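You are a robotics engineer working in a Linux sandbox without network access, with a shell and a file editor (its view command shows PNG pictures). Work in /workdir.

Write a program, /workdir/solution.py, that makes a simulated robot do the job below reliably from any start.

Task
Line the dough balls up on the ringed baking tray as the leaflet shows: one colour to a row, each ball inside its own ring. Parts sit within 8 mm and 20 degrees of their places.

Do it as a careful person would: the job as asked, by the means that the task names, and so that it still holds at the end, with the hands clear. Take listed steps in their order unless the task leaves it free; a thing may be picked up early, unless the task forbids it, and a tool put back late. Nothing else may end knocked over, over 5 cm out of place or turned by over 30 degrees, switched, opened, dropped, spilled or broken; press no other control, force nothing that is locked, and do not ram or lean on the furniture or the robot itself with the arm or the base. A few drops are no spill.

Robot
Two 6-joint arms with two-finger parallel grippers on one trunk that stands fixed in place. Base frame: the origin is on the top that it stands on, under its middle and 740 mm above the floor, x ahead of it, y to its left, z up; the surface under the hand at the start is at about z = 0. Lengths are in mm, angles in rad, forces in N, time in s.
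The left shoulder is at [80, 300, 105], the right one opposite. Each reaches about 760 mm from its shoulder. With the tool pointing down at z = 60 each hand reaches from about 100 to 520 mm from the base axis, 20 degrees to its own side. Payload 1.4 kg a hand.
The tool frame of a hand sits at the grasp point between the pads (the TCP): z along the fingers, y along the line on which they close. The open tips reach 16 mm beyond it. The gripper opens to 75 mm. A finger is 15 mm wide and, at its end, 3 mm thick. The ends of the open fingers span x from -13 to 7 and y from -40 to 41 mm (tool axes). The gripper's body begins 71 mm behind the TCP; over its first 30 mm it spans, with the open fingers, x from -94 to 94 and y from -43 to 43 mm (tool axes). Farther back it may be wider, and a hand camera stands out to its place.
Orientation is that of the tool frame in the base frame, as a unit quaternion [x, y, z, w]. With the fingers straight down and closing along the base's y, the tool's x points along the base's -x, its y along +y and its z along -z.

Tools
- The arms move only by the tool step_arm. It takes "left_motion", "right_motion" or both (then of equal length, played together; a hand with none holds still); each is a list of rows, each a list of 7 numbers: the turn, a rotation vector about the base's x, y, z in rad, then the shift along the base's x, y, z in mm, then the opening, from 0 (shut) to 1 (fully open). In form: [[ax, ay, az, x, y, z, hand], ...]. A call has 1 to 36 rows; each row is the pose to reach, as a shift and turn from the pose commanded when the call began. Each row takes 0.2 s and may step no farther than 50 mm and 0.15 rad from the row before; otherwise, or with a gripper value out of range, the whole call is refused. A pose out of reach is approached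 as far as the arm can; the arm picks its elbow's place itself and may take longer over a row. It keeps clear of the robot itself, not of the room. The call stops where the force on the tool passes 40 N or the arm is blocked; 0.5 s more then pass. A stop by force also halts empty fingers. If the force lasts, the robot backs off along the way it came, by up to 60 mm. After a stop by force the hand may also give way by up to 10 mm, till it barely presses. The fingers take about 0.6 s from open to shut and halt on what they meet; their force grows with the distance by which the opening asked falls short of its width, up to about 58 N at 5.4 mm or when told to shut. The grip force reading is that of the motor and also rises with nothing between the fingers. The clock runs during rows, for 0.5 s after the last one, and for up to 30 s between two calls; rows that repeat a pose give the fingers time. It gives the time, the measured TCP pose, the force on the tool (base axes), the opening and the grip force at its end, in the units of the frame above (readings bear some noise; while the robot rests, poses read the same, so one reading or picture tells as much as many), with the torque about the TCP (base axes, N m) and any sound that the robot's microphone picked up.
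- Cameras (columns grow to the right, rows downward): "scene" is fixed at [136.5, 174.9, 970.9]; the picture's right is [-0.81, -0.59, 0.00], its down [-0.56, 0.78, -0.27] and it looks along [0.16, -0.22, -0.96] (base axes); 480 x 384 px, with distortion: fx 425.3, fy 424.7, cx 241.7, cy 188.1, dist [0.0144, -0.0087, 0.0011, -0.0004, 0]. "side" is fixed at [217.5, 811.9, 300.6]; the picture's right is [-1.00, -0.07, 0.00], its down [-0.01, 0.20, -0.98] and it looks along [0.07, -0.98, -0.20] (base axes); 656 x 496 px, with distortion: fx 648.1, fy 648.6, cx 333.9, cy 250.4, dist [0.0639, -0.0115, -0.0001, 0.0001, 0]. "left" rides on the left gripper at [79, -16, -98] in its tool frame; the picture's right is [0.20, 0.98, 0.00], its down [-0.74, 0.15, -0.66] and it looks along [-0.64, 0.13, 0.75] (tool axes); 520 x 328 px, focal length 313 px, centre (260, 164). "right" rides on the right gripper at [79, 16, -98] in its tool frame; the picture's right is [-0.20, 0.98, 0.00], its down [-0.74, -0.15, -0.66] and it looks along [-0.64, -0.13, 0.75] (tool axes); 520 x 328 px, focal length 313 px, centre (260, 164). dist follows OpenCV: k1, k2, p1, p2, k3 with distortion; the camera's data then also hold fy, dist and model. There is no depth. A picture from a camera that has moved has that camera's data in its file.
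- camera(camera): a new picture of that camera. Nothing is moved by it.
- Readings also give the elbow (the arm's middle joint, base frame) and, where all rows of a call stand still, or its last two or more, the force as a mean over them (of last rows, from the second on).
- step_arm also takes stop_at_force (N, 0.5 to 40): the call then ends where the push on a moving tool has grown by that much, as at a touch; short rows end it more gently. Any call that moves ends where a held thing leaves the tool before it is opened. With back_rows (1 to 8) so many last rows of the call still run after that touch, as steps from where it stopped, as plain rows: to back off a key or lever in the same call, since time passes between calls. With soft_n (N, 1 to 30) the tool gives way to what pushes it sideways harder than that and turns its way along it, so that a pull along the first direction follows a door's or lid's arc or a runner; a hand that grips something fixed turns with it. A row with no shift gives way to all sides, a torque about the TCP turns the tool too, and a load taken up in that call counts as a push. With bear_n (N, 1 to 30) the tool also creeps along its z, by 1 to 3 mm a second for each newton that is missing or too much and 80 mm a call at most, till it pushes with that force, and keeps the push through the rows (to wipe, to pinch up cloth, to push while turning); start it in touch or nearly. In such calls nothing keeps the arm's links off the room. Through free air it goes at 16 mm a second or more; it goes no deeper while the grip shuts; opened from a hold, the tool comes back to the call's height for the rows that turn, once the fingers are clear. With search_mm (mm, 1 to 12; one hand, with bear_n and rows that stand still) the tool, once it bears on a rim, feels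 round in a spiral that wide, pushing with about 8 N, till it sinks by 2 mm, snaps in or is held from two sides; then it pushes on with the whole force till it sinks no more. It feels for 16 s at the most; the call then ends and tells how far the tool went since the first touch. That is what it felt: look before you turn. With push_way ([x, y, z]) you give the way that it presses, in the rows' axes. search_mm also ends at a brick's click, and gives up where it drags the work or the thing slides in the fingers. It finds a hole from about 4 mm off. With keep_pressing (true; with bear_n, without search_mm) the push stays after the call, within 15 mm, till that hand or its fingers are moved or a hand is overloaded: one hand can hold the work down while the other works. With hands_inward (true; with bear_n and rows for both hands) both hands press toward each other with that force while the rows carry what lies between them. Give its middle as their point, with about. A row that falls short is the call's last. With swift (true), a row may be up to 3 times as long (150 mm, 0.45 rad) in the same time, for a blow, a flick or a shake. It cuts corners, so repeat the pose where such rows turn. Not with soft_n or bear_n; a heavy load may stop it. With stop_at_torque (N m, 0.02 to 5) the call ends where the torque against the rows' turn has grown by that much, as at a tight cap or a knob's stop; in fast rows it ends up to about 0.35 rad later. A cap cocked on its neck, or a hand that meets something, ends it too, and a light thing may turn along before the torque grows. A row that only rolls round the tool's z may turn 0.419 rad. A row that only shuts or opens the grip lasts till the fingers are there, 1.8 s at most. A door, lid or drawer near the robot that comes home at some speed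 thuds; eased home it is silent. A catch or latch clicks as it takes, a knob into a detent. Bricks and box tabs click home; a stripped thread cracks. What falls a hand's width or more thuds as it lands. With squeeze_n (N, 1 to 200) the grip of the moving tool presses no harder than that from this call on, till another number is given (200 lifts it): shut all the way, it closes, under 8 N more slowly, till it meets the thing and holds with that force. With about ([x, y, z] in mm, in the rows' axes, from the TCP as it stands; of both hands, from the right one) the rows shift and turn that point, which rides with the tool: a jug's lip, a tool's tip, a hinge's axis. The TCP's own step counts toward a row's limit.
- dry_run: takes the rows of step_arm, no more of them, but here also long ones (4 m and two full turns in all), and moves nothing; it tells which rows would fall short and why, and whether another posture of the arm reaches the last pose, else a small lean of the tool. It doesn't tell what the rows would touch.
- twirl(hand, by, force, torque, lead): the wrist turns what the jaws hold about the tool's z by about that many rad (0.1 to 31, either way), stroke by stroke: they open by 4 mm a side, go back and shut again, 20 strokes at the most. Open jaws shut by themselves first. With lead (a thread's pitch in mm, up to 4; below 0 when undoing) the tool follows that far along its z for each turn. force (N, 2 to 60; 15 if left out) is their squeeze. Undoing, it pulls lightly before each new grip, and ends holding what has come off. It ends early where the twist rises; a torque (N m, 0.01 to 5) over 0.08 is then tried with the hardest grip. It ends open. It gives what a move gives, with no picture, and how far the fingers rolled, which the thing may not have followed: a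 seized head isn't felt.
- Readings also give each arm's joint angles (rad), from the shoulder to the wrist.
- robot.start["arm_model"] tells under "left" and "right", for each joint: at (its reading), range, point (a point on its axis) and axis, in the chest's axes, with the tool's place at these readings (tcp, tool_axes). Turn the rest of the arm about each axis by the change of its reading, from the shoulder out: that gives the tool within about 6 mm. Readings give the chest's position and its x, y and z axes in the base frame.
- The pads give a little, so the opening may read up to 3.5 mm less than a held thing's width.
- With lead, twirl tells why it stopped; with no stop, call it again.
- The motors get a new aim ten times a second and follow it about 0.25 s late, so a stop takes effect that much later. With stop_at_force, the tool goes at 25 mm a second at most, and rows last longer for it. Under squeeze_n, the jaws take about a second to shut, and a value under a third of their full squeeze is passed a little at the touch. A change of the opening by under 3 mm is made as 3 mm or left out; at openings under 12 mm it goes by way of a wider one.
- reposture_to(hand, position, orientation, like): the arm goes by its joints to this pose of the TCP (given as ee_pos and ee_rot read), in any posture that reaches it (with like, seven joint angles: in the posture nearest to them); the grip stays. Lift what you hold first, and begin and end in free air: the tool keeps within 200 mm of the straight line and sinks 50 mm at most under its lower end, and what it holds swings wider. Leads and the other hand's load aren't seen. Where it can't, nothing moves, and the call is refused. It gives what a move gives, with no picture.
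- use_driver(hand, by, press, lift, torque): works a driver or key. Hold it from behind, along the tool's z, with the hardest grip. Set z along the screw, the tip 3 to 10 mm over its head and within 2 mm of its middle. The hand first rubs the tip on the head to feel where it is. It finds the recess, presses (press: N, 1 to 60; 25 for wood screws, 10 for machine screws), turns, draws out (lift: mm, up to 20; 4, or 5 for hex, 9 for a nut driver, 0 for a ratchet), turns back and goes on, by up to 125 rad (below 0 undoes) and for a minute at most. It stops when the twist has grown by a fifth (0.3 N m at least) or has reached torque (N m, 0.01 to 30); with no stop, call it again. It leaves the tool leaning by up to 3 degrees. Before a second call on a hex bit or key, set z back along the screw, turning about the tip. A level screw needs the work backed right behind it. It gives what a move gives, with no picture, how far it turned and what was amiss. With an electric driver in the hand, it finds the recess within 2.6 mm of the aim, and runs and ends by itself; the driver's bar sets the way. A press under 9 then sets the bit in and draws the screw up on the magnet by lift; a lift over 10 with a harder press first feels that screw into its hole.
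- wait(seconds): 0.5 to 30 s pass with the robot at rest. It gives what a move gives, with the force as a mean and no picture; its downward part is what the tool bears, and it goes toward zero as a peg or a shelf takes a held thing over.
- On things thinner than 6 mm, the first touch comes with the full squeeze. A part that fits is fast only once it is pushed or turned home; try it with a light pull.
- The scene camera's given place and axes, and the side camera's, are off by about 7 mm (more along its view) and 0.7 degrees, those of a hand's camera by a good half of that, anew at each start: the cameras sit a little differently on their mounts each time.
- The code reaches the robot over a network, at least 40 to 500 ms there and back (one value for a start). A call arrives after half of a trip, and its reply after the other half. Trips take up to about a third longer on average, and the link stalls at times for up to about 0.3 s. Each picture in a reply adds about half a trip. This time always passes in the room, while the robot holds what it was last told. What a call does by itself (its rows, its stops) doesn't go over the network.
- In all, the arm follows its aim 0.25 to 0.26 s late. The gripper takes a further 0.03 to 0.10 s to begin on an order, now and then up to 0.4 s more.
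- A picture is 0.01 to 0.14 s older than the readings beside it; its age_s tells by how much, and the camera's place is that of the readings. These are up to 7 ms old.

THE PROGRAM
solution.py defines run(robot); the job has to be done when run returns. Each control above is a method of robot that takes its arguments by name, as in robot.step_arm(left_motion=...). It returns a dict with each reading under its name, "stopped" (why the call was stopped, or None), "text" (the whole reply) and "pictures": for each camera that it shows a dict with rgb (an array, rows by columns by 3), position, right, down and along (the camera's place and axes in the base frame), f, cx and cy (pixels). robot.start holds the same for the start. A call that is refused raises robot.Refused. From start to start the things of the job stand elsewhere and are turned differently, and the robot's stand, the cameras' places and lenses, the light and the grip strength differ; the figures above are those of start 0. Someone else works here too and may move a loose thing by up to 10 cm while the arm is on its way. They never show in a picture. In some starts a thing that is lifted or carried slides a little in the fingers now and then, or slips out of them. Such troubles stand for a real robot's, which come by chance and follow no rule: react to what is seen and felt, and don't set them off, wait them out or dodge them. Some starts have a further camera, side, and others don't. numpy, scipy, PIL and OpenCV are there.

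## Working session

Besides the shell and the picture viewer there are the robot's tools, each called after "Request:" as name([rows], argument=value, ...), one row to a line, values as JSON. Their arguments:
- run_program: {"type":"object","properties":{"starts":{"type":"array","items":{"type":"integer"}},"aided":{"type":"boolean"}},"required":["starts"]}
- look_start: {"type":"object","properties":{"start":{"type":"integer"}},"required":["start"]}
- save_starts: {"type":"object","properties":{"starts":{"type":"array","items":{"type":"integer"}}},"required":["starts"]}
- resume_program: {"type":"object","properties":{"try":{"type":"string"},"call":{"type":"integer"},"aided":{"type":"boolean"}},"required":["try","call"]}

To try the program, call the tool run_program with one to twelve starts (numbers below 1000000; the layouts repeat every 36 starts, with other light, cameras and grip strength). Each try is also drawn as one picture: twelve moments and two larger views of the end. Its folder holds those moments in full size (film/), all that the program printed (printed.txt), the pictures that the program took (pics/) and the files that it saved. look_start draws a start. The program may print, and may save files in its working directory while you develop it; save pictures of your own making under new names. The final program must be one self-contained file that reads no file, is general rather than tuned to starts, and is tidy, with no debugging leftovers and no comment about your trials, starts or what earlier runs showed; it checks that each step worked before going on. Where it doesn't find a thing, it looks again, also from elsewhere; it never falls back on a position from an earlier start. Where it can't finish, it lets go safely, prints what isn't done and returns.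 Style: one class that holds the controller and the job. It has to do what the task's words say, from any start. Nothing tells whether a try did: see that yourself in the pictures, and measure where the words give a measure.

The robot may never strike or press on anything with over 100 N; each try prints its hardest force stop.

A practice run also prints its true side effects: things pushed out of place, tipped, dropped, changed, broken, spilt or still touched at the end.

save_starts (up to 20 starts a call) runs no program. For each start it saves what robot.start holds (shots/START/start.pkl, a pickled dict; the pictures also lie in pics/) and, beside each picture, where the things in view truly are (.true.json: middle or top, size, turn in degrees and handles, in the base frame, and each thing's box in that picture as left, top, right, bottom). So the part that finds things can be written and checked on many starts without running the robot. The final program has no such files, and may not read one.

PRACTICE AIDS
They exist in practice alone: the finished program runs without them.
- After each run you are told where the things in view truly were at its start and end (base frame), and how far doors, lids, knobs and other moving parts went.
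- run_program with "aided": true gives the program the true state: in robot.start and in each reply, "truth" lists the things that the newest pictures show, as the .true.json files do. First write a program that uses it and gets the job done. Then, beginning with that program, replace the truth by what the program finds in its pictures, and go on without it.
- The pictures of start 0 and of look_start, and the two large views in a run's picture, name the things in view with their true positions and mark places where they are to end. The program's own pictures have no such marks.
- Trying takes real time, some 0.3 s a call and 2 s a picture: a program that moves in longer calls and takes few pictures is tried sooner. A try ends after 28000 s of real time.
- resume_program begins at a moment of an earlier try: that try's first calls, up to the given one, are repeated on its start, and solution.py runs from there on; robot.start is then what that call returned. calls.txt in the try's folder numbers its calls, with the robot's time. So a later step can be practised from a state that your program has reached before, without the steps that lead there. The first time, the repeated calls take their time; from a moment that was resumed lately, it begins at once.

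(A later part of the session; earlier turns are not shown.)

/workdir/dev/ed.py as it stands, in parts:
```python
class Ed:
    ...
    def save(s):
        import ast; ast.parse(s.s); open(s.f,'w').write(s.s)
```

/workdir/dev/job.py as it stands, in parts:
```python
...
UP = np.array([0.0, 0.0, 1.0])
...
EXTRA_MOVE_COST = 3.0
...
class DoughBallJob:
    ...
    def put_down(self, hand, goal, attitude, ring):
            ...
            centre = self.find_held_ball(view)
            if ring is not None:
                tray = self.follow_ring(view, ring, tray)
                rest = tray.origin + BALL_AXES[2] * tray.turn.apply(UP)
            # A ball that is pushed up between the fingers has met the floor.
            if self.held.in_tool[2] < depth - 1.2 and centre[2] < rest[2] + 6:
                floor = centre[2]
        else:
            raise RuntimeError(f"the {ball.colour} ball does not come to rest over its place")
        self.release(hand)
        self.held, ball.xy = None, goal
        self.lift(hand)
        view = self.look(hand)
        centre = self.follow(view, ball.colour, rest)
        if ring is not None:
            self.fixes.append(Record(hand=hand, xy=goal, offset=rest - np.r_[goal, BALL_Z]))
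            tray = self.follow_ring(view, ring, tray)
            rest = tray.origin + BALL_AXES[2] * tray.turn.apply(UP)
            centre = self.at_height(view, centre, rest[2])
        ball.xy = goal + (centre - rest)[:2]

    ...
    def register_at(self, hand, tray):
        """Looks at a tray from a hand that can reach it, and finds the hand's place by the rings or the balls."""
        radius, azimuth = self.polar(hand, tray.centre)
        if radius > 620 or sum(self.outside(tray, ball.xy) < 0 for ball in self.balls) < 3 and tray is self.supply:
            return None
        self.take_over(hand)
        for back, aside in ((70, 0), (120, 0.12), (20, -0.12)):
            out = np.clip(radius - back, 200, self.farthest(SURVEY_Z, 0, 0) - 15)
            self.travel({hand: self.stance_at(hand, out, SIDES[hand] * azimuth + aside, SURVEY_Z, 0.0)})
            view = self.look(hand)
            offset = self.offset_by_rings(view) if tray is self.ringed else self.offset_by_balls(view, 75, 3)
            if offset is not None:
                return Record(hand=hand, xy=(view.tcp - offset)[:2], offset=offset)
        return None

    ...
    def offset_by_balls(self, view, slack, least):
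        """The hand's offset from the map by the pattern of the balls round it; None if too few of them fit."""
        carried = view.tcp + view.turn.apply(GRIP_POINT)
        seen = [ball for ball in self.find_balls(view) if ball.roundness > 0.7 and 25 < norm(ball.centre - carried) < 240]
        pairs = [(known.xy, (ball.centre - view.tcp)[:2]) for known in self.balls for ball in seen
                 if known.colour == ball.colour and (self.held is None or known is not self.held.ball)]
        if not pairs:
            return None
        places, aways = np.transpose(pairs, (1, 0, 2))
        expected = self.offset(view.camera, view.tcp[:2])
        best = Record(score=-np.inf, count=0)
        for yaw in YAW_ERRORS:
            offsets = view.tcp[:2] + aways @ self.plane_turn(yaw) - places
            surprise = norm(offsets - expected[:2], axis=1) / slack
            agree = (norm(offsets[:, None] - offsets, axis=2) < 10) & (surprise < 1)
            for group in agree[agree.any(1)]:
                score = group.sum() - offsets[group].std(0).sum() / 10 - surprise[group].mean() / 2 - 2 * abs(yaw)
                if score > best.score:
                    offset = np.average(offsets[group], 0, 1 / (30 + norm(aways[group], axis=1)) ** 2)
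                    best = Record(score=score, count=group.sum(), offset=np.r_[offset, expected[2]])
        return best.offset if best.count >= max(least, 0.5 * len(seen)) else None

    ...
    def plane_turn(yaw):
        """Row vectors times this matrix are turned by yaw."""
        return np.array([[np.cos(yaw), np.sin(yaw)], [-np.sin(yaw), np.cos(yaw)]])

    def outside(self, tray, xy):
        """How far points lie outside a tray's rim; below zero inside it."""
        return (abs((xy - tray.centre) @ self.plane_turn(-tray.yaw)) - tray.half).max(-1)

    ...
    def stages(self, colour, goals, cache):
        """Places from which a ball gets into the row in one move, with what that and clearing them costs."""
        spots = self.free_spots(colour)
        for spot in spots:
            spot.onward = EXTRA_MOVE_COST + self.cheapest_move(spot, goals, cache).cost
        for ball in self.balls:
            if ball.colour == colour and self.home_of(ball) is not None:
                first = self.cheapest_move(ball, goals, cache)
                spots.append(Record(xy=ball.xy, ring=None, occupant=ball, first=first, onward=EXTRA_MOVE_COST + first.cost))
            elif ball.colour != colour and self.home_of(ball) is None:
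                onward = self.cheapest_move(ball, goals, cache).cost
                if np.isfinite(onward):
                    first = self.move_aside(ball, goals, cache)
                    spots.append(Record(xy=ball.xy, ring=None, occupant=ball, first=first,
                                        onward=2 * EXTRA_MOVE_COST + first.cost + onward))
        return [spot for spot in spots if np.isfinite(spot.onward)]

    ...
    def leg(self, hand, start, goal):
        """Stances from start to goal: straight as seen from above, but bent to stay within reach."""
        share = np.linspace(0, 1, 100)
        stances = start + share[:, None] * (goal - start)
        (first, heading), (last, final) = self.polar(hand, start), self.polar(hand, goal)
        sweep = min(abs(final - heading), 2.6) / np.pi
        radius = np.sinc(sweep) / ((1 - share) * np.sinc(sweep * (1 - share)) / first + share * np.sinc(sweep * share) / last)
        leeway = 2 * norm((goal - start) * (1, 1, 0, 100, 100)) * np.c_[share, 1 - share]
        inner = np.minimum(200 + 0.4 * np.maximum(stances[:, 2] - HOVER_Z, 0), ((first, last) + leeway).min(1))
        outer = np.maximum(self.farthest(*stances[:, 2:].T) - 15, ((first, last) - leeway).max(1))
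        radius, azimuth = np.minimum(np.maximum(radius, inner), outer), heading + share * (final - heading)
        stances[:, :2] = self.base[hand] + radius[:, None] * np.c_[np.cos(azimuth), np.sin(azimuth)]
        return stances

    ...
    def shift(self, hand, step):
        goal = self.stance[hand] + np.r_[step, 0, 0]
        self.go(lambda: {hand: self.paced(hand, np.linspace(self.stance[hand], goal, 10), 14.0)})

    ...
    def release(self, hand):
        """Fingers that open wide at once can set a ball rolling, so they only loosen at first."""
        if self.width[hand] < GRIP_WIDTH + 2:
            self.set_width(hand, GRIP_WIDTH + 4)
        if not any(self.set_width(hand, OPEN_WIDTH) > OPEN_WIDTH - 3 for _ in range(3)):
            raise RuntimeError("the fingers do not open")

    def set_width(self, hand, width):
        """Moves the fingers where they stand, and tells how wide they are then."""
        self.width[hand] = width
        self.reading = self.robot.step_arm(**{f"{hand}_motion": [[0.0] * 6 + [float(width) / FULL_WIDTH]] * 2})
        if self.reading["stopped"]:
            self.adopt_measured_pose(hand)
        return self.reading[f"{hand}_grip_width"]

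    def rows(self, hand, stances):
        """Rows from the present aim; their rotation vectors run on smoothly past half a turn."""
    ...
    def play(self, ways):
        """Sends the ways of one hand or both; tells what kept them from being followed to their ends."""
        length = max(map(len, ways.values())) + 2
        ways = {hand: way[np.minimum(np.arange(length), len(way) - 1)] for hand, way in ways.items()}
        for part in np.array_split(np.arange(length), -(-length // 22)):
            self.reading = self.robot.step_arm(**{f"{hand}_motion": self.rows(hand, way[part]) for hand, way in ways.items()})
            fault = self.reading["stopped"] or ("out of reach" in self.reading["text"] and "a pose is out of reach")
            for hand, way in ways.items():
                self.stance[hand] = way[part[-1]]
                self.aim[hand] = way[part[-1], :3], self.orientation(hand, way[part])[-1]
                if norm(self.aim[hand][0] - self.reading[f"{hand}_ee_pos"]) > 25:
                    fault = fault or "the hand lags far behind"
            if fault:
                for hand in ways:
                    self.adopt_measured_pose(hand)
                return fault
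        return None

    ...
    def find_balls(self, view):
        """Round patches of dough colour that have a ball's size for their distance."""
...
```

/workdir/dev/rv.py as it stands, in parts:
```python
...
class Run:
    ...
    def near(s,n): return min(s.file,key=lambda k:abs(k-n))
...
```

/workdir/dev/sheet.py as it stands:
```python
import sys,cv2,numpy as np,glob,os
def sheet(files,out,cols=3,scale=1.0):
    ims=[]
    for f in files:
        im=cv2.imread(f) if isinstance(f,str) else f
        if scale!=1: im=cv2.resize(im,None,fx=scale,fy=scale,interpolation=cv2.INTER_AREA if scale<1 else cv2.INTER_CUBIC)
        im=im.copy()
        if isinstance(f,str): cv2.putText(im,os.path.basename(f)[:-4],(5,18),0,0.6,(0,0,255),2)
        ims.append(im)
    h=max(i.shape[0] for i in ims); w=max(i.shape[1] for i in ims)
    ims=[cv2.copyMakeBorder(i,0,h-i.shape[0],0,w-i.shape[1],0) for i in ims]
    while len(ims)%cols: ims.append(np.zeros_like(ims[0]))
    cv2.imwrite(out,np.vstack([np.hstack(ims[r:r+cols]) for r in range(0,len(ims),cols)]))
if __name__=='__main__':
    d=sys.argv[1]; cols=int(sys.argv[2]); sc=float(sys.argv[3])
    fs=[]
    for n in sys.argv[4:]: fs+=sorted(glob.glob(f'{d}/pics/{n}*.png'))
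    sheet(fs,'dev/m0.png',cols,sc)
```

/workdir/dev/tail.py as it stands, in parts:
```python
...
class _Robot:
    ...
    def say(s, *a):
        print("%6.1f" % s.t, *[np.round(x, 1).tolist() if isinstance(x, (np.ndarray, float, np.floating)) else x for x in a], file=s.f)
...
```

```bash
cd /workdir && cat dev/rv.py | head -60; sed -n '/ 47.9 MOVE/,/116.9 MOVE/p' runs/030_start42/trace.txt | cut -c1-170
```

```text
import sys,glob,pickle; sys.path.insert(0,'/workdir/dev')
from job import *
from sheet import sheet
np.set_printoptions(suppress=True,linewidth=200,precision=2)
class Run:
    def __init__(s,d):
        s.d=d=glob.glob(f'/workdir/runs/{d}*')[0]; s.start,s.log=pickle.load(open(d+'/log.pkl','rb'))
        files=sorted((f for f in glob.glob(d+'/pics/*.png') if '/000_' not in f),key=lambda f:int(f.split('/')[-1].split('_')[0]))
        s.cams=[l for l in s.log if l[1]=='camera']; s.file={l[0]:f for l,f in zip(s.cams,files)}; s.by={l[0]:l for l in s.log}
        s.J=DoughBallJob(Record(start=s.start))
        for l in open(d+'/trace.txt'):
            if 'MOUNT' in l: s.J.mount[l.split()[2]].error=np.array(eval(l[l.index('['):]))
    def view(s,n):
        cam=s.by[n][2]['camera']; p=dict(s.by[n][3]['pictures'][cam]); p['rgb']=cv2.imread(s.file[n])[...,::-1]
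        return s.J.make_view(cam,p)
    def near(s,n): return min(s.file,key=lambda k:abs(k-n))
    def show(s,ns,cols=3,balls=True,scale=1.0):
        ims=[]
        for n in ns:
            n=s.near(n); im=cv2.imread(s.file[n]); v=s.view(n)
            for b in s.J.find_balls(v) if balls else ():
                u=s.J.project(v,b.centre); r=v.focal[0]*13.2/norm(b.centre-v.position)
                cv2.circle(im,tuple((u*8).astype(int)),int(r*8),(0,0,255),1,cv2.LINE_AA,3); cv2.putText(im,'%s%.1f'%(b.colour[0],b.roundness),tuple((u+[-14,-r-2]).astype(int)),0,.4,(255,0,0),1)
            cv2.putText(im,str(n),(5,20),0,.7,(0,0,255),2); ims.append(im)
        sheet(ims,'/workdir/dev/m0.png',cols,scale)
if __name__=='__main__':
    Run(sys.argv[1]).show([int(x) for x in sys.argv[2:]])
  47.9 MOVE left yellow [303.0, 209.8] r 259.2 [0.0, 15.0] -> [356.6, 634.6] r 447.1 [0.0, 105.0] ring 3 cost 1.2
  58.0    local [8.9, -22.7, 0.0] prior [12.2, -18.3, 0.0]
  58.0    miss 27 [-5.0, -2.3, -49.3] at [314.9, 190.5, 71.6] aim-read [0.4, 1.0, -1.6]
  60.6    ball raw-prior [-1.2, 0.5, 0.0] 0.95 tool [-1.4, -1.0, 28.8]
  60.6    miss 29 [-1.3, -0.4, -19.5] at [309.6, 189.5, 41.6] aim-read [0.7, -0.3, -0.9]
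  63.3    ball raw-prior [-1.6, 0.9, 0.3] 0.94 tool [-0.1, -0.1, 9.2]
  65.3   width 31 28.5 29.0 N 0.0 z 22.0 F [-1.6, 0.2, 0.6] fix [6.0, -21.3, -2.4]
  66.6   width 31 26.3 26.1 N 0.4 z 21.4 F [-2.9, 1.0, 0.5] fix [6.0, -21.3, -2.4]
  72.8    held [-0.1, -0.0, 9.2] -> [-0.1, 0.1, 7.7] raw [0.9, -0.1, 6.4] 0.88
  72.8    local [3.6, -6.3, -0.1] prior [3.6, -6.3, -0.1]
  72.8    ring [366.9, 631.7, 6.3] ypr [-1.6, -0.1, 3.3] own 1.00/1.00 found 6.2 vis 4.0 score 4.2
  72.8    miss 36 [4.6, 3.1, -46.5] at [360.9, 627.7, 73.7] aim-read [-0.7, 0.6, -3.7]
  76.0    held [-0.1, 0.1, 7.7] -> [-0.1, 0.2, 7.8] raw [1.0, -0.0, 6.3] 0.94
  76.0    ring [365.6, 631.2, 5.7] ypr [-1.6, -0.1, 3.5] own 0.60/0.85 found 5.7 vis 3.7 score 0.0
  76.0    miss 38 [-0.4, -1.3, -11.5] at [364.3, 631.7, 38.5] aim-read [0.5, -0.2, -3.0]
  78.7    held [-0.1, 0.2, 7.8] -> [-0.1, 0.1, 7.7] raw [1.2, -0.1, 6.0] 0.92
  78.7    ring [365.6, 630.3, 6.1] ypr [-1.7, -0.1, 3.6] own 0.47/0.62 found 5.3 vis 2.8 score 0.0
  80.6   width 40 29.5 29.1 N 0.1 z 25.7 F [2.4, 1.1, 1.3] fix [6.0, -21.3, -2.4]
  82.0   width 40 46.0 46.1 N 0.0 z 27.0 F [-3.2, -3.2, -0.1] fix [6.0, -21.3, -2.4]
  84.5    ball raw-prior [-0.0, 0.5, 1.2] 1.00 tool [-0.5, 1.9, 47.4]
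  84.5    ring [366.8, 631.5, 7.3] ypr [-1.7, -0.1, 3.5] own 0.80/1.00 found 6.6 vis 4.7 score 0.0
  84.5   END True dev [-1.2, -0.7]
  84.5 MOVE left yellow [244.7, 206.9] r 206.9 [0.0, 15.0] -> [316.5, 668.5] r 449.0 [0.0, 105.0] ring 2 cost 1.3
  89.8    local [8.0, -24.4, -1.5] prior [9.3, -19.8, -1.1]
  89.8    miss 48 [0.1, -3.2, -47.5] at [250.9, 187.0, 70.3] aim-read [3.1, 0.1, -0.3]
  92.5    ball raw-prior [-1.7, 1.4, -0.2] 0.98 tool [1.7, -1.4, 29.6]
  92.5    miss 50 [-3.6, 1.8, -20.3] at [252.6, 183.0, 43.5] aim-read [1.5, 0.9, -1.0]
  95.0    ball raw-prior [-1.1, 0.7, 0.7] 0.97 tool [-1.0, -0.3, 9.1]
  97.0   width 52 28.5 28.1 N 0.1 z 22.7 F [1.5, -0.6, 1.1] fix [5.4, -22.6, -1.5]
  98.8   width 52 25.9 25.2 N 0.7 z 22.7 F [-1.6, 2.0, -0.5] fix [5.4, -22.6, -1.5]
 105.1    held [-1.0, -0.0, 9.1] -> [-1.0, 0.6, 8.2] raw [-1.6, 0.7, 8.9] 0.80
 105.1    local [7.7, -5.1, 2.6] prior [7.7, -5.1, 2.6]
 105.1    ring [325.2, 667.5, 6.5] ypr [-1.6, 0.4, 3.4] own 1.00/1.00 found 7.4 vis 5.8 score 4.5
 105.1    miss 57 [-1.6, 4.1, -43.5] at [324.5, 662.8, 71.5] aim-read [-0.3, 0.6, -1.5]
 108.4    held [-1.0, 0.6, 8.2] -> [-1.0, 0.6, 7.9] raw [-0.9, 0.6, 7.7] 0.95
 108.4    ring [324.0, 667.0, 6.4] ypr [-1.6, 0.5, 3.6] own 0.60/0.85 found 6.6 vis 4.4 score 0.0
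 108.4    miss 59 [0.1, -0.5, -13.6] at [321.6, 667.0, 41.3] aim-read [1.1, 0.5, -2.8]
 110.9    held [-1.0, 0.6, 7.9] -> [-1.0, 0.6, 7.7] raw [-1.3, 0.6, 8.0] 0.97
 110.9    ring [324.1, 666.0, 6.5] ypr [-1.7, 0.5, 3.6] own 0.47/0.60 found 6.0 vis 2.7 score 0.0
 112.9   width 61 29.5 29.2 N 0.1 z 28.2 F [0.2, -0.5, 1.9] fix [5.4, -22.6, -1.5]
 114.4   width 61 46.0 46.1 N 0.1 z 26.0 F [2.1, 2.3, 2.9] fix [5.4, -22.6, -1.5]
 116.9    ball raw-prior [0.8, 0.8, 1.3] 0.98 tool [-1.7, 3.6, 47.2]
 116.9    ring [324.7, 667.2, 7.6] ypr [-1.6, 0.4, 3.5] own 0.78/1.00 found 8.2 vis 5.9 score 0.0
 116.9   END True dev [0.2, -0.5]
 116.9 MOVE left yellow [239.8, 270.0] r 182.3 [0.0, -15.0] -> [396.6, 600.7] r 451.4 [0.0, -105.0] ring 4 cost 1.6
```

View /workdir/runs/030_start42/film.png

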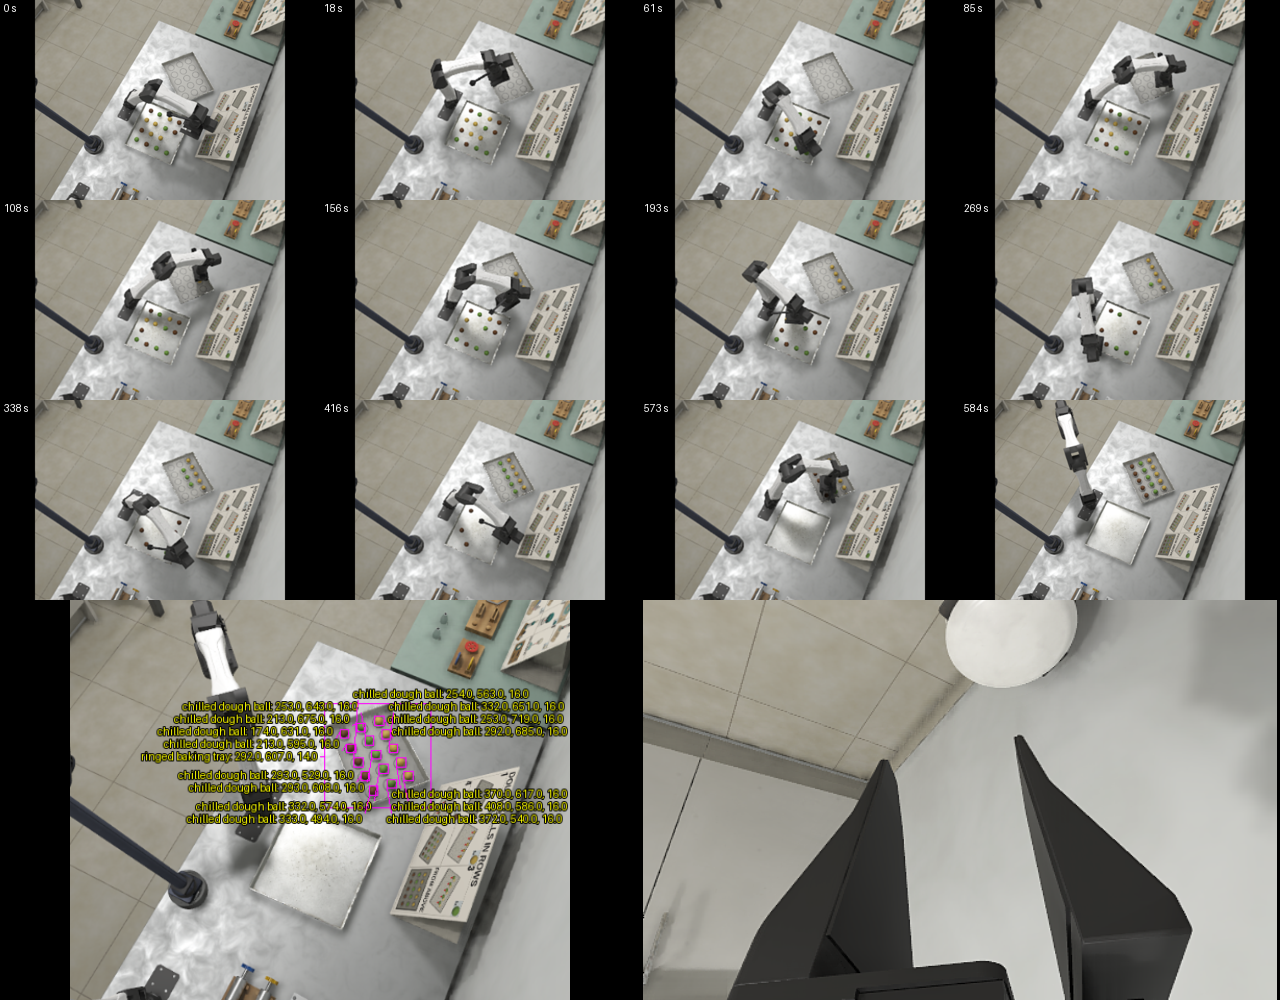

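```bash
cd /workdir && cat > dev/ringshift.py <<'E'
import sys,re,numpy as np,glob
for d in sorted(glob.glob(f'/workdir/runs/{sys.argv[1]}*')):
    print('==',d.split('/')[-1])
    R=[];mv=None;F=[];held=[]
    for l in open(d+'/trace.txt'):
        if ' MOVE ' in l: mv=l.split(); R=[];F=[];held=[]; head=l[:7]+' '.join(l.split()[2:4])+l[l.index('->'):l.index('cost')]
        elif '   ring [' in l: R.append(eval(re.search(r'ring (\[[^\]]*\])',l).group(1))+[eval(re.search(r'ypr (\[[^\]]*\])',l).group(1))[0]])
        elif '  width' in l: F.append(eval(re.search(r'F (\[[^\]]*\])',l).group(1)))
        elif '   held' in l: held.append(eval(re.search(r'-> (\[[^\]]*\])',l).group(1))[2])
        elif ' END ' in l and R:
            R=np.array(R); sh=R[-1]-R[0]
            if len(sys.argv)>2 or np.hypot(*sh[:2])>3: print(head,'n',len(R),'shift',np.round(sh,1),'depth',held[-1],'F',F[-2:])
E
python3 dev/ringshift.py 030_start42 all; python3 dev/ringshift.py 030
```

```text
== 030_start42
  47.9 left yellow-> [356.6, 634.6] r 447.1 [0.0, 105.0] ring 3  n 4 shift [-0.1 -0.2  1.  -0.1] depth 7.7 F [[2.4, 1.1, 1.3], [-3.2, -3.2, -0.1]]
  84.5 left yellow-> [316.5, 668.5] r 449.0 [0.0, 105.0] ring 2  n 4 shift [-0.5 -0.3  1.1  0. ] depth 7.7 F [[0.2, -0.5, 1.9], [2.1, 2.3, 2.9]]
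 116.9 left yellow-> [396.6, 600.7] r 451.4 [0.0, -105.0] ring 4  n 4 shift [ 0.9 -1.6  1.1 -0.2] depth 7.6 F [[-3.0, -2.9, -0.1], [-3.5, -3.9, -0.2]]
 151.5 left yellow-> [276.4, 702.5] r 457.0 [0.0, 105.0] ring 1  n 5 shift [ 0.7 -1.   0.9 -0.1] depth 7.3 F [[0.0, 0.8, 0.4], [-2.5, -3.0, -0.9]]
 187.3 left yellow-> [236.3, 736.5] r 470.8 [0.0, 105.0] ring 0  n 5 shift [ 0.3 -0.5  1.3  0. ] depth 8.9 F [[-0.1, -0.5, 0.0], [-0.9, -1.6, -1.9]]
 222.1 left green-> [317.9, 588.2] r 386.7 [0.0, 0.0] ring 8  n 4 shift [-0.6  0.5  1.1  0. ] depth 8.8 F [[-1.8, -1.8, 0.2], [2.1, 2.3, 0.2]]
 259.8 left green-> [277.8, 622.2] r 388.9 [0.0, 15.0] ring 7  n 4 shift [ 0.  -0.1  0.9  0. ] depth 9.7 F [[-1.9, -2.6, -0.1], [-0.5, -1.4, -0.6]]
 293.9 left green-> [237.7, 656.1] r 398.0 [0.0, -33.0] ring 6  n 5 shift [ 0.1 -0.2  1.   0. ] depth 7.6 F [[0.3, -0.4, 1.1], [-1.1, -2.7, 0.1]]
 329.1 left green-> [197.5, 690.1] r 413.6 [0.0, -70.0] ring 5  n 5 shift [ 3.9  2.4  1.5 -0.6] depth 7.0 F [[0.3, 1.1, 1.6], [-1.0, -1.6, 1.3]]
 366.0 left green-> [357.9, 554.3] r 391.7 [0.0, 70.0] ring 9  n 4 shift [ 0.7 -1.3  0.8 -0.2] depth 9.5 F [[-0.4, -1.1, 1.3], [0.7, 0.0, 0.1]]
 400.4 left brown-> [198.9, 609.7] r 339.5 [0.0, 0.0] ring 11  n 4 shift [ 1.1 -0.8  0.5 -0.2] depth 10.0 F [[1.2, 1.1, 0.4], [-0.3, -0.5, 1.3]]
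 439.1 left brown-> [279.1, 541.9] r 326.4 [0.0, -15.0] ring 13  n 4 shift [ 0.6 -0.8  0.4 -0.1] depth 7.8 F [[-0.1, -1.4, 0.4], [1.8, 2.4, -0.4]]
 474.2 left brown-> [239.0, 575.8] r 328.8 [0.0, 0.0] ring 12  n 6 shift [-0.5  0.1  0.5  0.1] depth 6.1 F [[2.4, 1.5, -1.6], [1.3, 2.2, -0.8]]
 508.9 left brown-> [158.8, 643.7] r 357.6 [0.0, -50.0] ring 10  n 4 shift [ 1.3  0.9  0.4 -0.4] depth 7.1 F [[-0.7, 3.3, 3.7], [-0.7, -3.1, -0.6]]
 543.4 left brown-> [319.2, 508.1] r 332.3 [0.0, -70.0] ring 14  n 4 shift [-0.6  0.2  0.5  0. ] depth 8.0 F [[-0.7, -0.5, 1.5], [-2.4, -1.2, 0.8]]
== 030_start33
== 030_start40
== 030_start42
 329.1 left green-> [197.5, 690.1] r 413.6 [0.0, -70.0] ring 5  n 5 shift [ 3.9  2.4  1.5 -0.6] depth 7.0 F [[0.3, 1.1, 1.6], [-1.0, -1.6, 1.3]]
== 030_start48
== 030_start53
== 030_start56
== 030_start62
 245.8 left yellow-> [308.9, 330.2] r 250.7 [0.0, 50.0] ring 0  n 5 shift [-3.  -2.9  0.7  0.1] depth 5.9 F [[2.5, -0.4, 0.2], [0.0, 0.0, 1.7]]
```

```bash
cd /workdir && sed -n '/329.1 MOVE/,/366.0 MOVE/p' runs/030_start42/trace.txt | cut -c1-150 | tail -19; sed -n '/245.8 MOVE/,/276.2 MOVE/p' runs/030_start62/trace.txt | cut -c1-150 | tail -19
```

```text
 343.5   width 213 26.3 26.0 N 0.5 z 20.9 F [4.3, -2.1, 3.5] fix [5.8, -20.4, -1.6]
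 352.3    held [-0.6, 0.0, 7.8] -> [-0.6, 0.8, 7.2] raw [0.7, 0.5, 5.6] 0.91
 352.3    local [3.6, -2.6, 2.9] prior [3.6, -2.6, 2.9]
 352.3    ring [198.6, 691.3, 7.6] ypr [-1.5, 2.7, 3.4] own 0.88/0.88 found 3.9 vis 3.6 score 3.0
 352.3    miss 219 [-3.8, 3.7, -45.7] at [202.3, 687.3, 73.5] aim-read [-1.2, 0.2, -3.5]
 355.6    held [-0.6, 0.8, 7.2] -> [-0.6, 0.7, 7.1] raw [0.9, 0.4, 5.3] 0.98
 355.6    ring [197.2, 689.7, 7.5] ypr [-1.4, 2.7, 3.5] own 0.57/0.60 found 3.6 vis 2.7 score 0.0
 355.6    miss 221 [1.9, 0.6, -10.8] at [195.2, 689.3, 38.5] aim-read [2.1, 1.8, -2.2]
 358.1    held [-0.6, 0.7, 7.1] -> [-0.6, 0.6, 7.1] raw [1.5, 0.2, 4.5] 0.89
 358.1    ring [199.0, 688.3, 7.2] ypr [-1.7, 2.7, 3.5] own 0.50/0.50 found 3.8 vis 2.8 score 0.0
 358.1    miss 223 [1.1, -2.7, -0.3] at [197.8, 690.9, 27.7] aim-read [1.4, 0.8, -2.2]
 360.2    held [-0.6, 0.6, 7.1] -> [-0.6, 0.6, 7.0] raw [1.2, 0.3, 4.8] 0.81
 360.2    ring [199.5, 688.3, 7.9] ypr [-1.7, 2.7, 3.6] own 0.42/0.42 found 3.8 vis 2.9 score 0.0
 362.1   width 225 29.5 29.9 N 0.0 z 26.1 F [0.3, 1.1, 1.6] fix [5.8, -20.4, -1.6]
 363.6   width 225 46.0 45.9 N 0.2 z 26.7 F [-1.0, -1.6, 1.3] fix [5.8, -20.4, -1.6]
 366.0    ball raw-prior [0.9, 5.5, -0.3] 0.89 tool [-1.8, -6.6, 47.4]
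 366.0    ring [202.5, 693.7, 9.1] ypr [-2.1, 2.7, 3.4] own 0.60/0.65 found 3.2 vis 2.4 score 0.0
 366.0   END True dev [-1.3, -0.5]
 366.0 MOVE left green [236.0, 331.8] r 178.9 [0.0, 33.0] -> [357.9, 554.3] r 391.7 [0.0, 70.0] ring 9 cost 0.6
 258.6   width 194 26.3 25.8 N 0.5 z 23.2 F [-0.6, 1.2, -1.1] fix [-14.1, -3.1, -1.5]
 265.7    held [-0.6, -0.0, 10.0] -> [-0.6, 0.6, 5.8] raw [-0.9, 0.6, 6.3] 0.88
 265.7    local [-6.2, -4.3, -3.1] prior [-6.2, -4.3, -3.1]
 265.7    ring [304.4, 323.5, -1.7] ypr [1.9, -3.5, -1.2] own 1.00/1.00 found 10.0 vis 9.2 score 4.4
 265.7    miss 199 [1.3, -2.4, -52.1] at [302.6, 327.4, 70.4] aim-read [0.1, -1.5, -0.4]
 268.2    held [-0.6, 0.6, 5.8] -> [-0.6, 0.6, 5.8] raw [-0.7, 0.6, 5.9] 1.00
 268.2    ring [304.0, 324.7, -2.1] ypr [1.6, -3.5, -1.1] own 0.65/0.88 found 7.3 vis 5.5 score 0.0
 268.2    miss 201 [-0.5, 1.8, -13.1] at [303.9, 324.6, 31.4] aim-read [0.1, -1.1, -1.5]
 270.1    held [-0.6, 0.6, 5.8] -> [-0.6, 0.6, 5.8] raw [-0.3, 0.6, 5.5] 0.97
 270.1    ring [304.0, 327.0, -2.2] ypr [1.9, -3.5, -1.1] own 0.53/0.68 found 6.6 vis 4.6 score 0.0
 270.1    miss 203 [-0.4, 2.6, -0.6] at [303.8, 325.7, 18.9] aim-read [-0.3, -0.4, -2.1]
 271.5    held [-0.6, 0.6, 5.8] -> [-0.6, 0.6, 5.9] raw [-0.4, 0.6, 5.7] 1.00
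 271.5    ring [304.0, 327.2, -1.8] ypr [1.9, -3.4, -1.1] own 0.50/0.60 found 6.5 vis 4.5 score 0.0
 272.8   width 205 29.5 29.6 N 0.2 z 16.5 F [2.5, -0.4, 0.2] fix [-14.1, -3.1, -1.5]
 274.0   width 205 46.0 45.8 N 0.0 z 16.8 F [0.0, 0.0, 1.7] fix [-14.1, -3.1, -1.5]
 276.2    ball raw-prior [-1.8, -8.0, 1.0] 0.98 tool [-7.1, -3.4, 58.0]
 276.2    ring [301.4, 320.6, -1.0] ypr [2.0, -3.5, -1.2] own 0.75/1.00 found 8.4 vis 6.0 score 0.0
 276.2   END True dev [0.9, -1.6]
 276.2 MOVE left green [280.6, -51.0] r 414.5 [5.0, 0.0] -> [295.3, 212.1] r 251.1 [5.0, 0.0] ring 7 cost 0.3
```

```bash
cd /workdir && for r in 026 027 028 029; do python3 dev/ringshift.py $r | grep -v == | cut -c1-130; done; ls runs | tail -32 | tr '\n' ' '; cat runs/02[6-9]*/trace.txt runs/030*/trace.txt | grep -c 'END True'
```

```text
024_start30 024_start34 025_start13 025_start16 025_start18 025_start21 025_start22 025_start25 025_start3 025_start9 026_start11 026_start3 027_start11 027_start18 027_start25 027_start3 028_start23 028_start27 028_start28 028_start29 029_start27 029_start31 029_start32 029_start33 029_start35 030_start33 030_start40 030_start42 030_start48 030_start53 030_start56 030_start62 319
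```

```bash
cd /workdir && python3 - <<'E'
import sys; sys.path.insert(0,'dev')
from rv import *
R=Run('030_start40'); 
import re
ns=[int(l.split()[4]) for l in open(R.d+'/trace.txt') if 'REGISTER' in l and 'ringed' in l][:2]
print(ns)
a=[cv2.resize(cv2.imread(R.file[R.near(n)]),None,fx=1.25,fy=1.25,interpolation=cv2.INTER_CUBIC) for n in ns]
s=cv2.imread('start0/pics/000_scene.png'); print(s.shape)
d=cv2.imread('start0/pics/000_side.png'); print(d.shape)
top=np.hstack(a); bot=np.hstack([cv2.resize(s,(650,520),interpolation=cv2.INTER_CUBIC),cv2.resize(d,(650,520),interpolation=cv2.INTER_CUBIC)])
cv2.imwrite('dev/m0.png',np.vstack([top,bot]))
E
ls dev/*.png | head -30; awk 'length>120{print FILENAME": "FNR": "length}' dev/job.py
```

```text
[15, 25]
(384, 480, 3)
(496, 656, 3)
dev/m0.png
dev/m1.png
dev/m2.png
dev/s0.png
dev/job.py: 444: 122
dev/job.py: 563: 124
dev/job.py: 681: 126
dev/job.py: 792: 126
```

View /workdir/dev/m0.png

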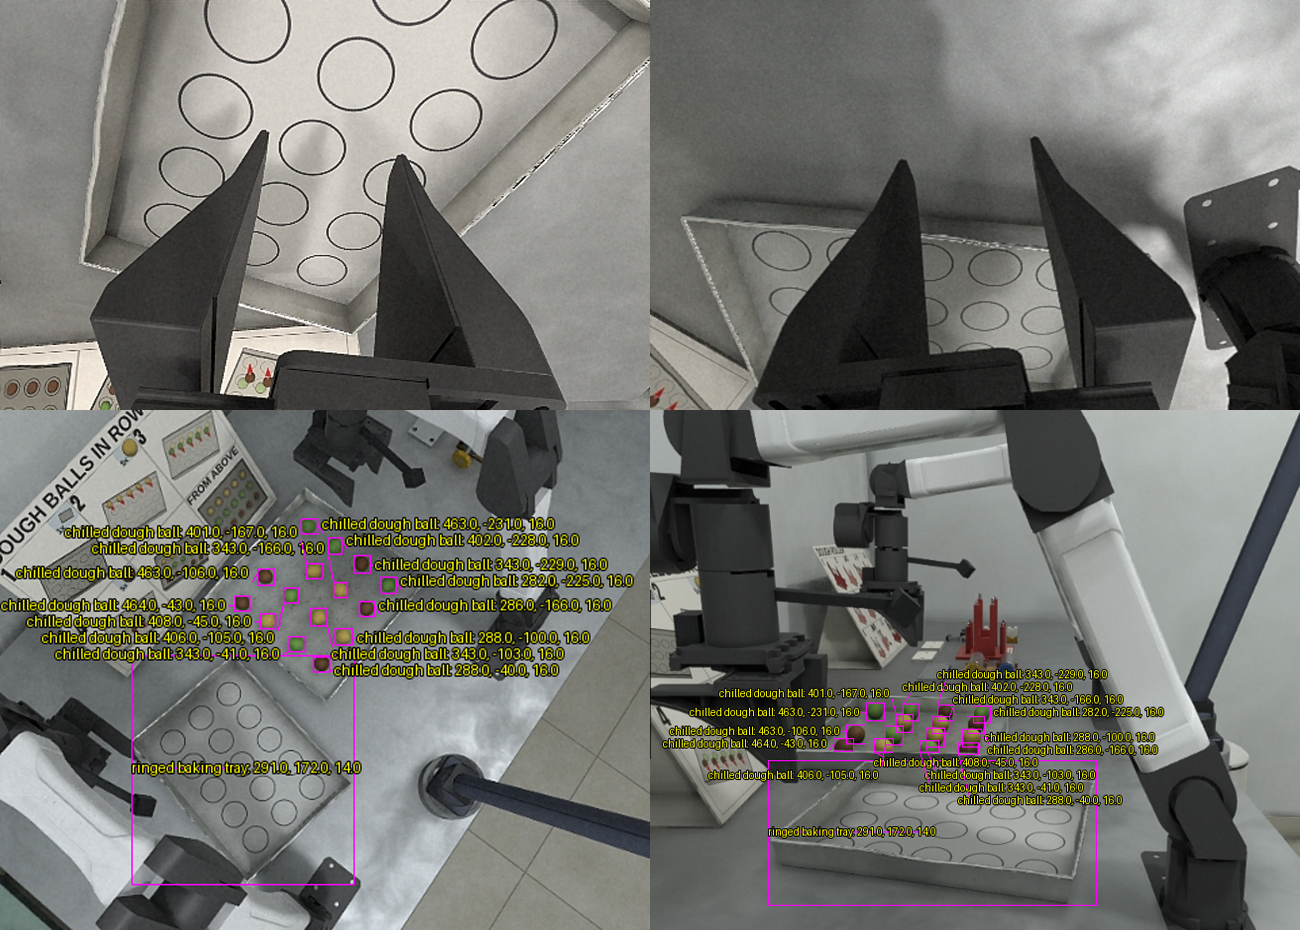

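```bash
cd /workdir && cat dev/ed.py; cat > dev/q.py <<'E'
import sys; sys.path.insert(0,'/workdir/dev')
from ed import Ed
rep=Ed()
rep('''            raise RuntimeError(f"the {ball.colour} ball does not come to rest over its place")
        self.release(hand)
''','''            raise RuntimeError(f"the {ball.colour} ball does not come to rest over its place")
        # Fingertips that bear on the floor would drag the tray as they open.
        if miss[2] > 1.0:
            self.shift(hand, miss[2] * UP)
        self.release(hand)
''')
rep('''        seen = [ball for ball in self.find_balls(view) if ball.roundness > 0.7 and 25 < norm(ball.centre - carried) < 240]
''','''        seen = [ball for ball in self.find_balls(view)
                if ball.roundness > 0.7 and 25 < norm(ball.centre - carried) < 240]
''')
rep('''                spots.append(Record(xy=ball.xy, ring=None, occupant=ball, first=first, onward=EXTRA_MOVE_COST + first.cost))
''','''                spots.append(Record(xy=ball.xy, ring=None, occupant=ball, first=first,
                                    onward=EXTRA_MOVE_COST + first.cost))
''')
rep('''        radius = np.sinc(sweep) / ((1 - share) * np.sinc(sweep * (1 - share)) / first + share * np.sinc(sweep * share) / last)
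''','''        radius = np.sinc(sweep) / ((1 - share) * np.sinc(sweep * (1 - share)) / first
                                   + share * np.sinc(sweep * share) / last)
''')
rep('''            self.reading = self.robot.step_arm(**{f"{hand}_motion": self.rows(hand, way[part]) for hand, way in ways.items()})
''','''            motions = {f"{hand}_motion": self.rows(hand, way[part]) for hand, way in ways.items()}
            self.reading = self.robot.step_arm(**motions)
''')
rep('''        if radius > 620 or sum(self.outside(tray, ball.xy) < 0 for ball in self.balls) < 3 and tray is self.supply:
            return None
''','''        featureless = tray is self.supply and sum(self.outside(tray, ball.xy) < 0 for ball in self.balls) < 3
        if radius > 620 or featureless:
            return None
''')
rep.save()
E
python3 dev/q.py; python3 - <<'E'
import re,ast
s=open('/workdir/dev/job.py').read(); t=ast.parse(s)
names=set()
for n in ast.walk(t):
    if isinstance(n,ast.FunctionDef): names.add(n.name)
    if isinstance(n,(ast.Import,ast.ImportFrom)): names|={a.asname or a.name for a in n.names}
for n in t.body:
    if isinstance(n,ast.Assign): names|={x.id for x in ast.walk(n.targets[0]) if isinstance(x,ast.Name)}
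print([n for n in names if len(re.findall(r'\b'+n+r'\b',s))<2])
print(max(map(len,s.split('\n'))))
E
python3 -m pyflakes dev/job.py 2>&1 | head
```

```text
class Ed:
    def __init__(s,f='/workdir/dev/job.py'): s.f=f; s.s=open(f).read()
    def __call__(s,a,b):
        assert s.s.count(a)==1,(s.s.count(a),a)
        s.s=s.s.replace(a,b)
    def between(s,a,b,new):
        i=s.s.index(a); j=s.s.index(b,i); s.s=s.s[:i]+new+s.s[j:]
    def save(s):
        import ast; ast.parse(s.s); open(s.f,'w').write(s.s)
['__init__']
120
python3.13: No module named pyflakes
```

```bash
cd /workdir && grep -B5 -A8 "STOP 224" runs/030_start48/trace.txt | cut -c1-160; echo; for f in runs/02[4-9]*/trace.txt runs/030*/trace.txt; do python3 - $f <<'E'
import sys,re
big=[]
for l in open(sys.argv[1]):
    if '   held' in l:
        a,b=[eval(x) for x in re.findall(r'\[[^\]]*\]',l)[:2]]
        if b[2]-a[2]>2.0: big.append(round(b[2]-a[2],1))
n=open(sys.argv[1]).read().count('left the tool')
if big or n: print(sys.argv[1].split('/')[1],big,n)
E
done
```

```text
 269.6    miss 218 [-3.6, 1.5, -47.1] at [366.5, 75.5, 71.1] aim-read [-0.9, 1.7, -1.1]
 271.5    ball raw-prior [-0.2, 0.8, -0.0] 0.98 tool [0.3, -0.2, 30.0]
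 271.5    miss 220 [0.8, -1.0, -20.8] at [361.4, 78.8, 45.0] aim-read [0.5, -0.1, -2.1]
 273.4    ball raw-prior [-0.4, 0.4, -0.2] 0.97 tool [-1.6, -0.3, 9.8]
 274.6   width 222 28.5 28.9 N 0.0 z 23.8 F [1.3, -1.8, 0.9] fix [3.3, -19.2, -0.6]
 275.6 STOP 224 stopped in row 2 (left hand): the held thing left the tool; the commanded pose is now the measured one
 275.6   width 222 26.3 26.1 N 0.6 z 23.5 F [0.6, -0.6, 1.1] fix [3.3, -19.2, -0.6]
 281.9    held [-1.6, -0.0, 9.8] -> [-1.6, 0.1, 8.3] raw [-3.6, 0.5, 10.9] 0.80
 281.9    local [6.9, -12.9, 0.7] prior [6.9, -12.9, 0.7]
 281.9    ring [315.7, 646.3, 4.8] ypr [3.6, 2.0, 0.2] own 1.00/1.00 found 2.7 vis 2.8 score 2.2
 281.9    miss 227 [1.3, -2.3, -44.3] at [312.7, 646.7, 70.6] aim-read [0.5, -2.2, -0.6]
 284.4    held [-1.6, 0.1, 8.3] -> [-1.6, 0.2, 8.1] raw [-3.5, 0.6, 10.6] 0.84
 284.4    ring [315.8, 644.9, 5.0] ypr [3.4, 2.0, 0.3] own 0.68/0.68 found 3.1 vis 1.8 score 0.0
 284.4    miss 229 [2.0, 1.1, -12.8] at [312.7, 641.9, 38.6] aim-read [1.8, 0.3, -0.9]

028_start28 [2.8] 0
030_start48 [] 1
030_start53 [2.2] 0
```

```bash
cd /workdir && cat > dev/tail2.py <<'E'

# ---- emulated troubles: the map is made stale, or the fingers open on the way
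class _Trouble(_Job):
    count = 0; drop = False
    def stale(s, tray, d, yaw=0.0):
        T = s.plane_turn(yaw); c = tray.centre.copy()
        for b in s.balls:
            if s.outside(tray, b.xy) < 0: b.xy = c + d + (b.xy - c) @ T
        if tray is s.ringed: s.rings = c + d + (s.rings - c) @ T
        tray.centre = c + d; tray.yaw += yaw
    def next_move(s):
        s.count += 1
        if not hasattr(s, "rng"): s.rng = np.random.default_rng(int(abs(s.ringed.centre).sum()))
        a = s.rng.uniform(0, 6.28); u = np.array([np.cos(a), np.sin(a)])
        if s.count == 1:
            d = u * s.rng.uniform(30, 90); s.stale(s.ringed, d, s.rng.uniform(-.2, .2)); s.robot.say("TROUBLE-EMU tray", d)
        if s.count == 4:
            m = super().next_move()
            for k in range(50):
                a = s.rng.uniform(0, 6.28); xy = m.ball.xy + s.rng.uniform(30, 100) * np.array([np.cos(a), np.sin(a)])
                if s.outside(s.supply, xy) < -35 and all(norm(b.xy - xy) > 36 for b in s.balls): break
            s.robot.say("TROUBLE-EMU ball", m.ball.xy, xy); m.ball.xy = xy
        if s.count == 7: s.drop = True
        if s.count == 10:
            d = np.array([52.0, 0]) @ s.plane_turn(s.ringed.yaw); d *= -np.sign(d @ (s.ringed.centre - s.base[s.active])); s.stale(s.ringed, d); s.robot.say("TROUBLE-EMU pitch", d)
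        if s.count == 14:
            d = np.array([0, 60.0]) @ s.plane_turn(s.ringed.yaw); d *= -np.sign(d @ (s.ringed.centre - s.base[s.active])); s.stale(s.ringed, d); s.robot.say("TROUBLE-EMU row", d)
        return super().next_move()
    def lift(s, hand):
        if s.drop and s.held is not None:
            s.drop = False; w = s.width[hand]
            s.shift(hand, 14 * UP); s.set_width(hand, 34.0); s.set_width(hand, 34.0); super().lift(hand); s.set_width(hand, w); s.robot.say("TROUBLE-EMU drop"); return
        super().lift(hand)
def run(robot):
    r = _Robot(robot)
    try: _Trouble(r).run()
    finally: _pickle.dump((r.start, r.log), open("log.pkl", "wb"))
E
cat dev/job.py dev/tail.py dev/tail2.py > solution.py; python3 -c "import ast;ast.parse(open('solution.py').read())"
```

```text
(no output)
```

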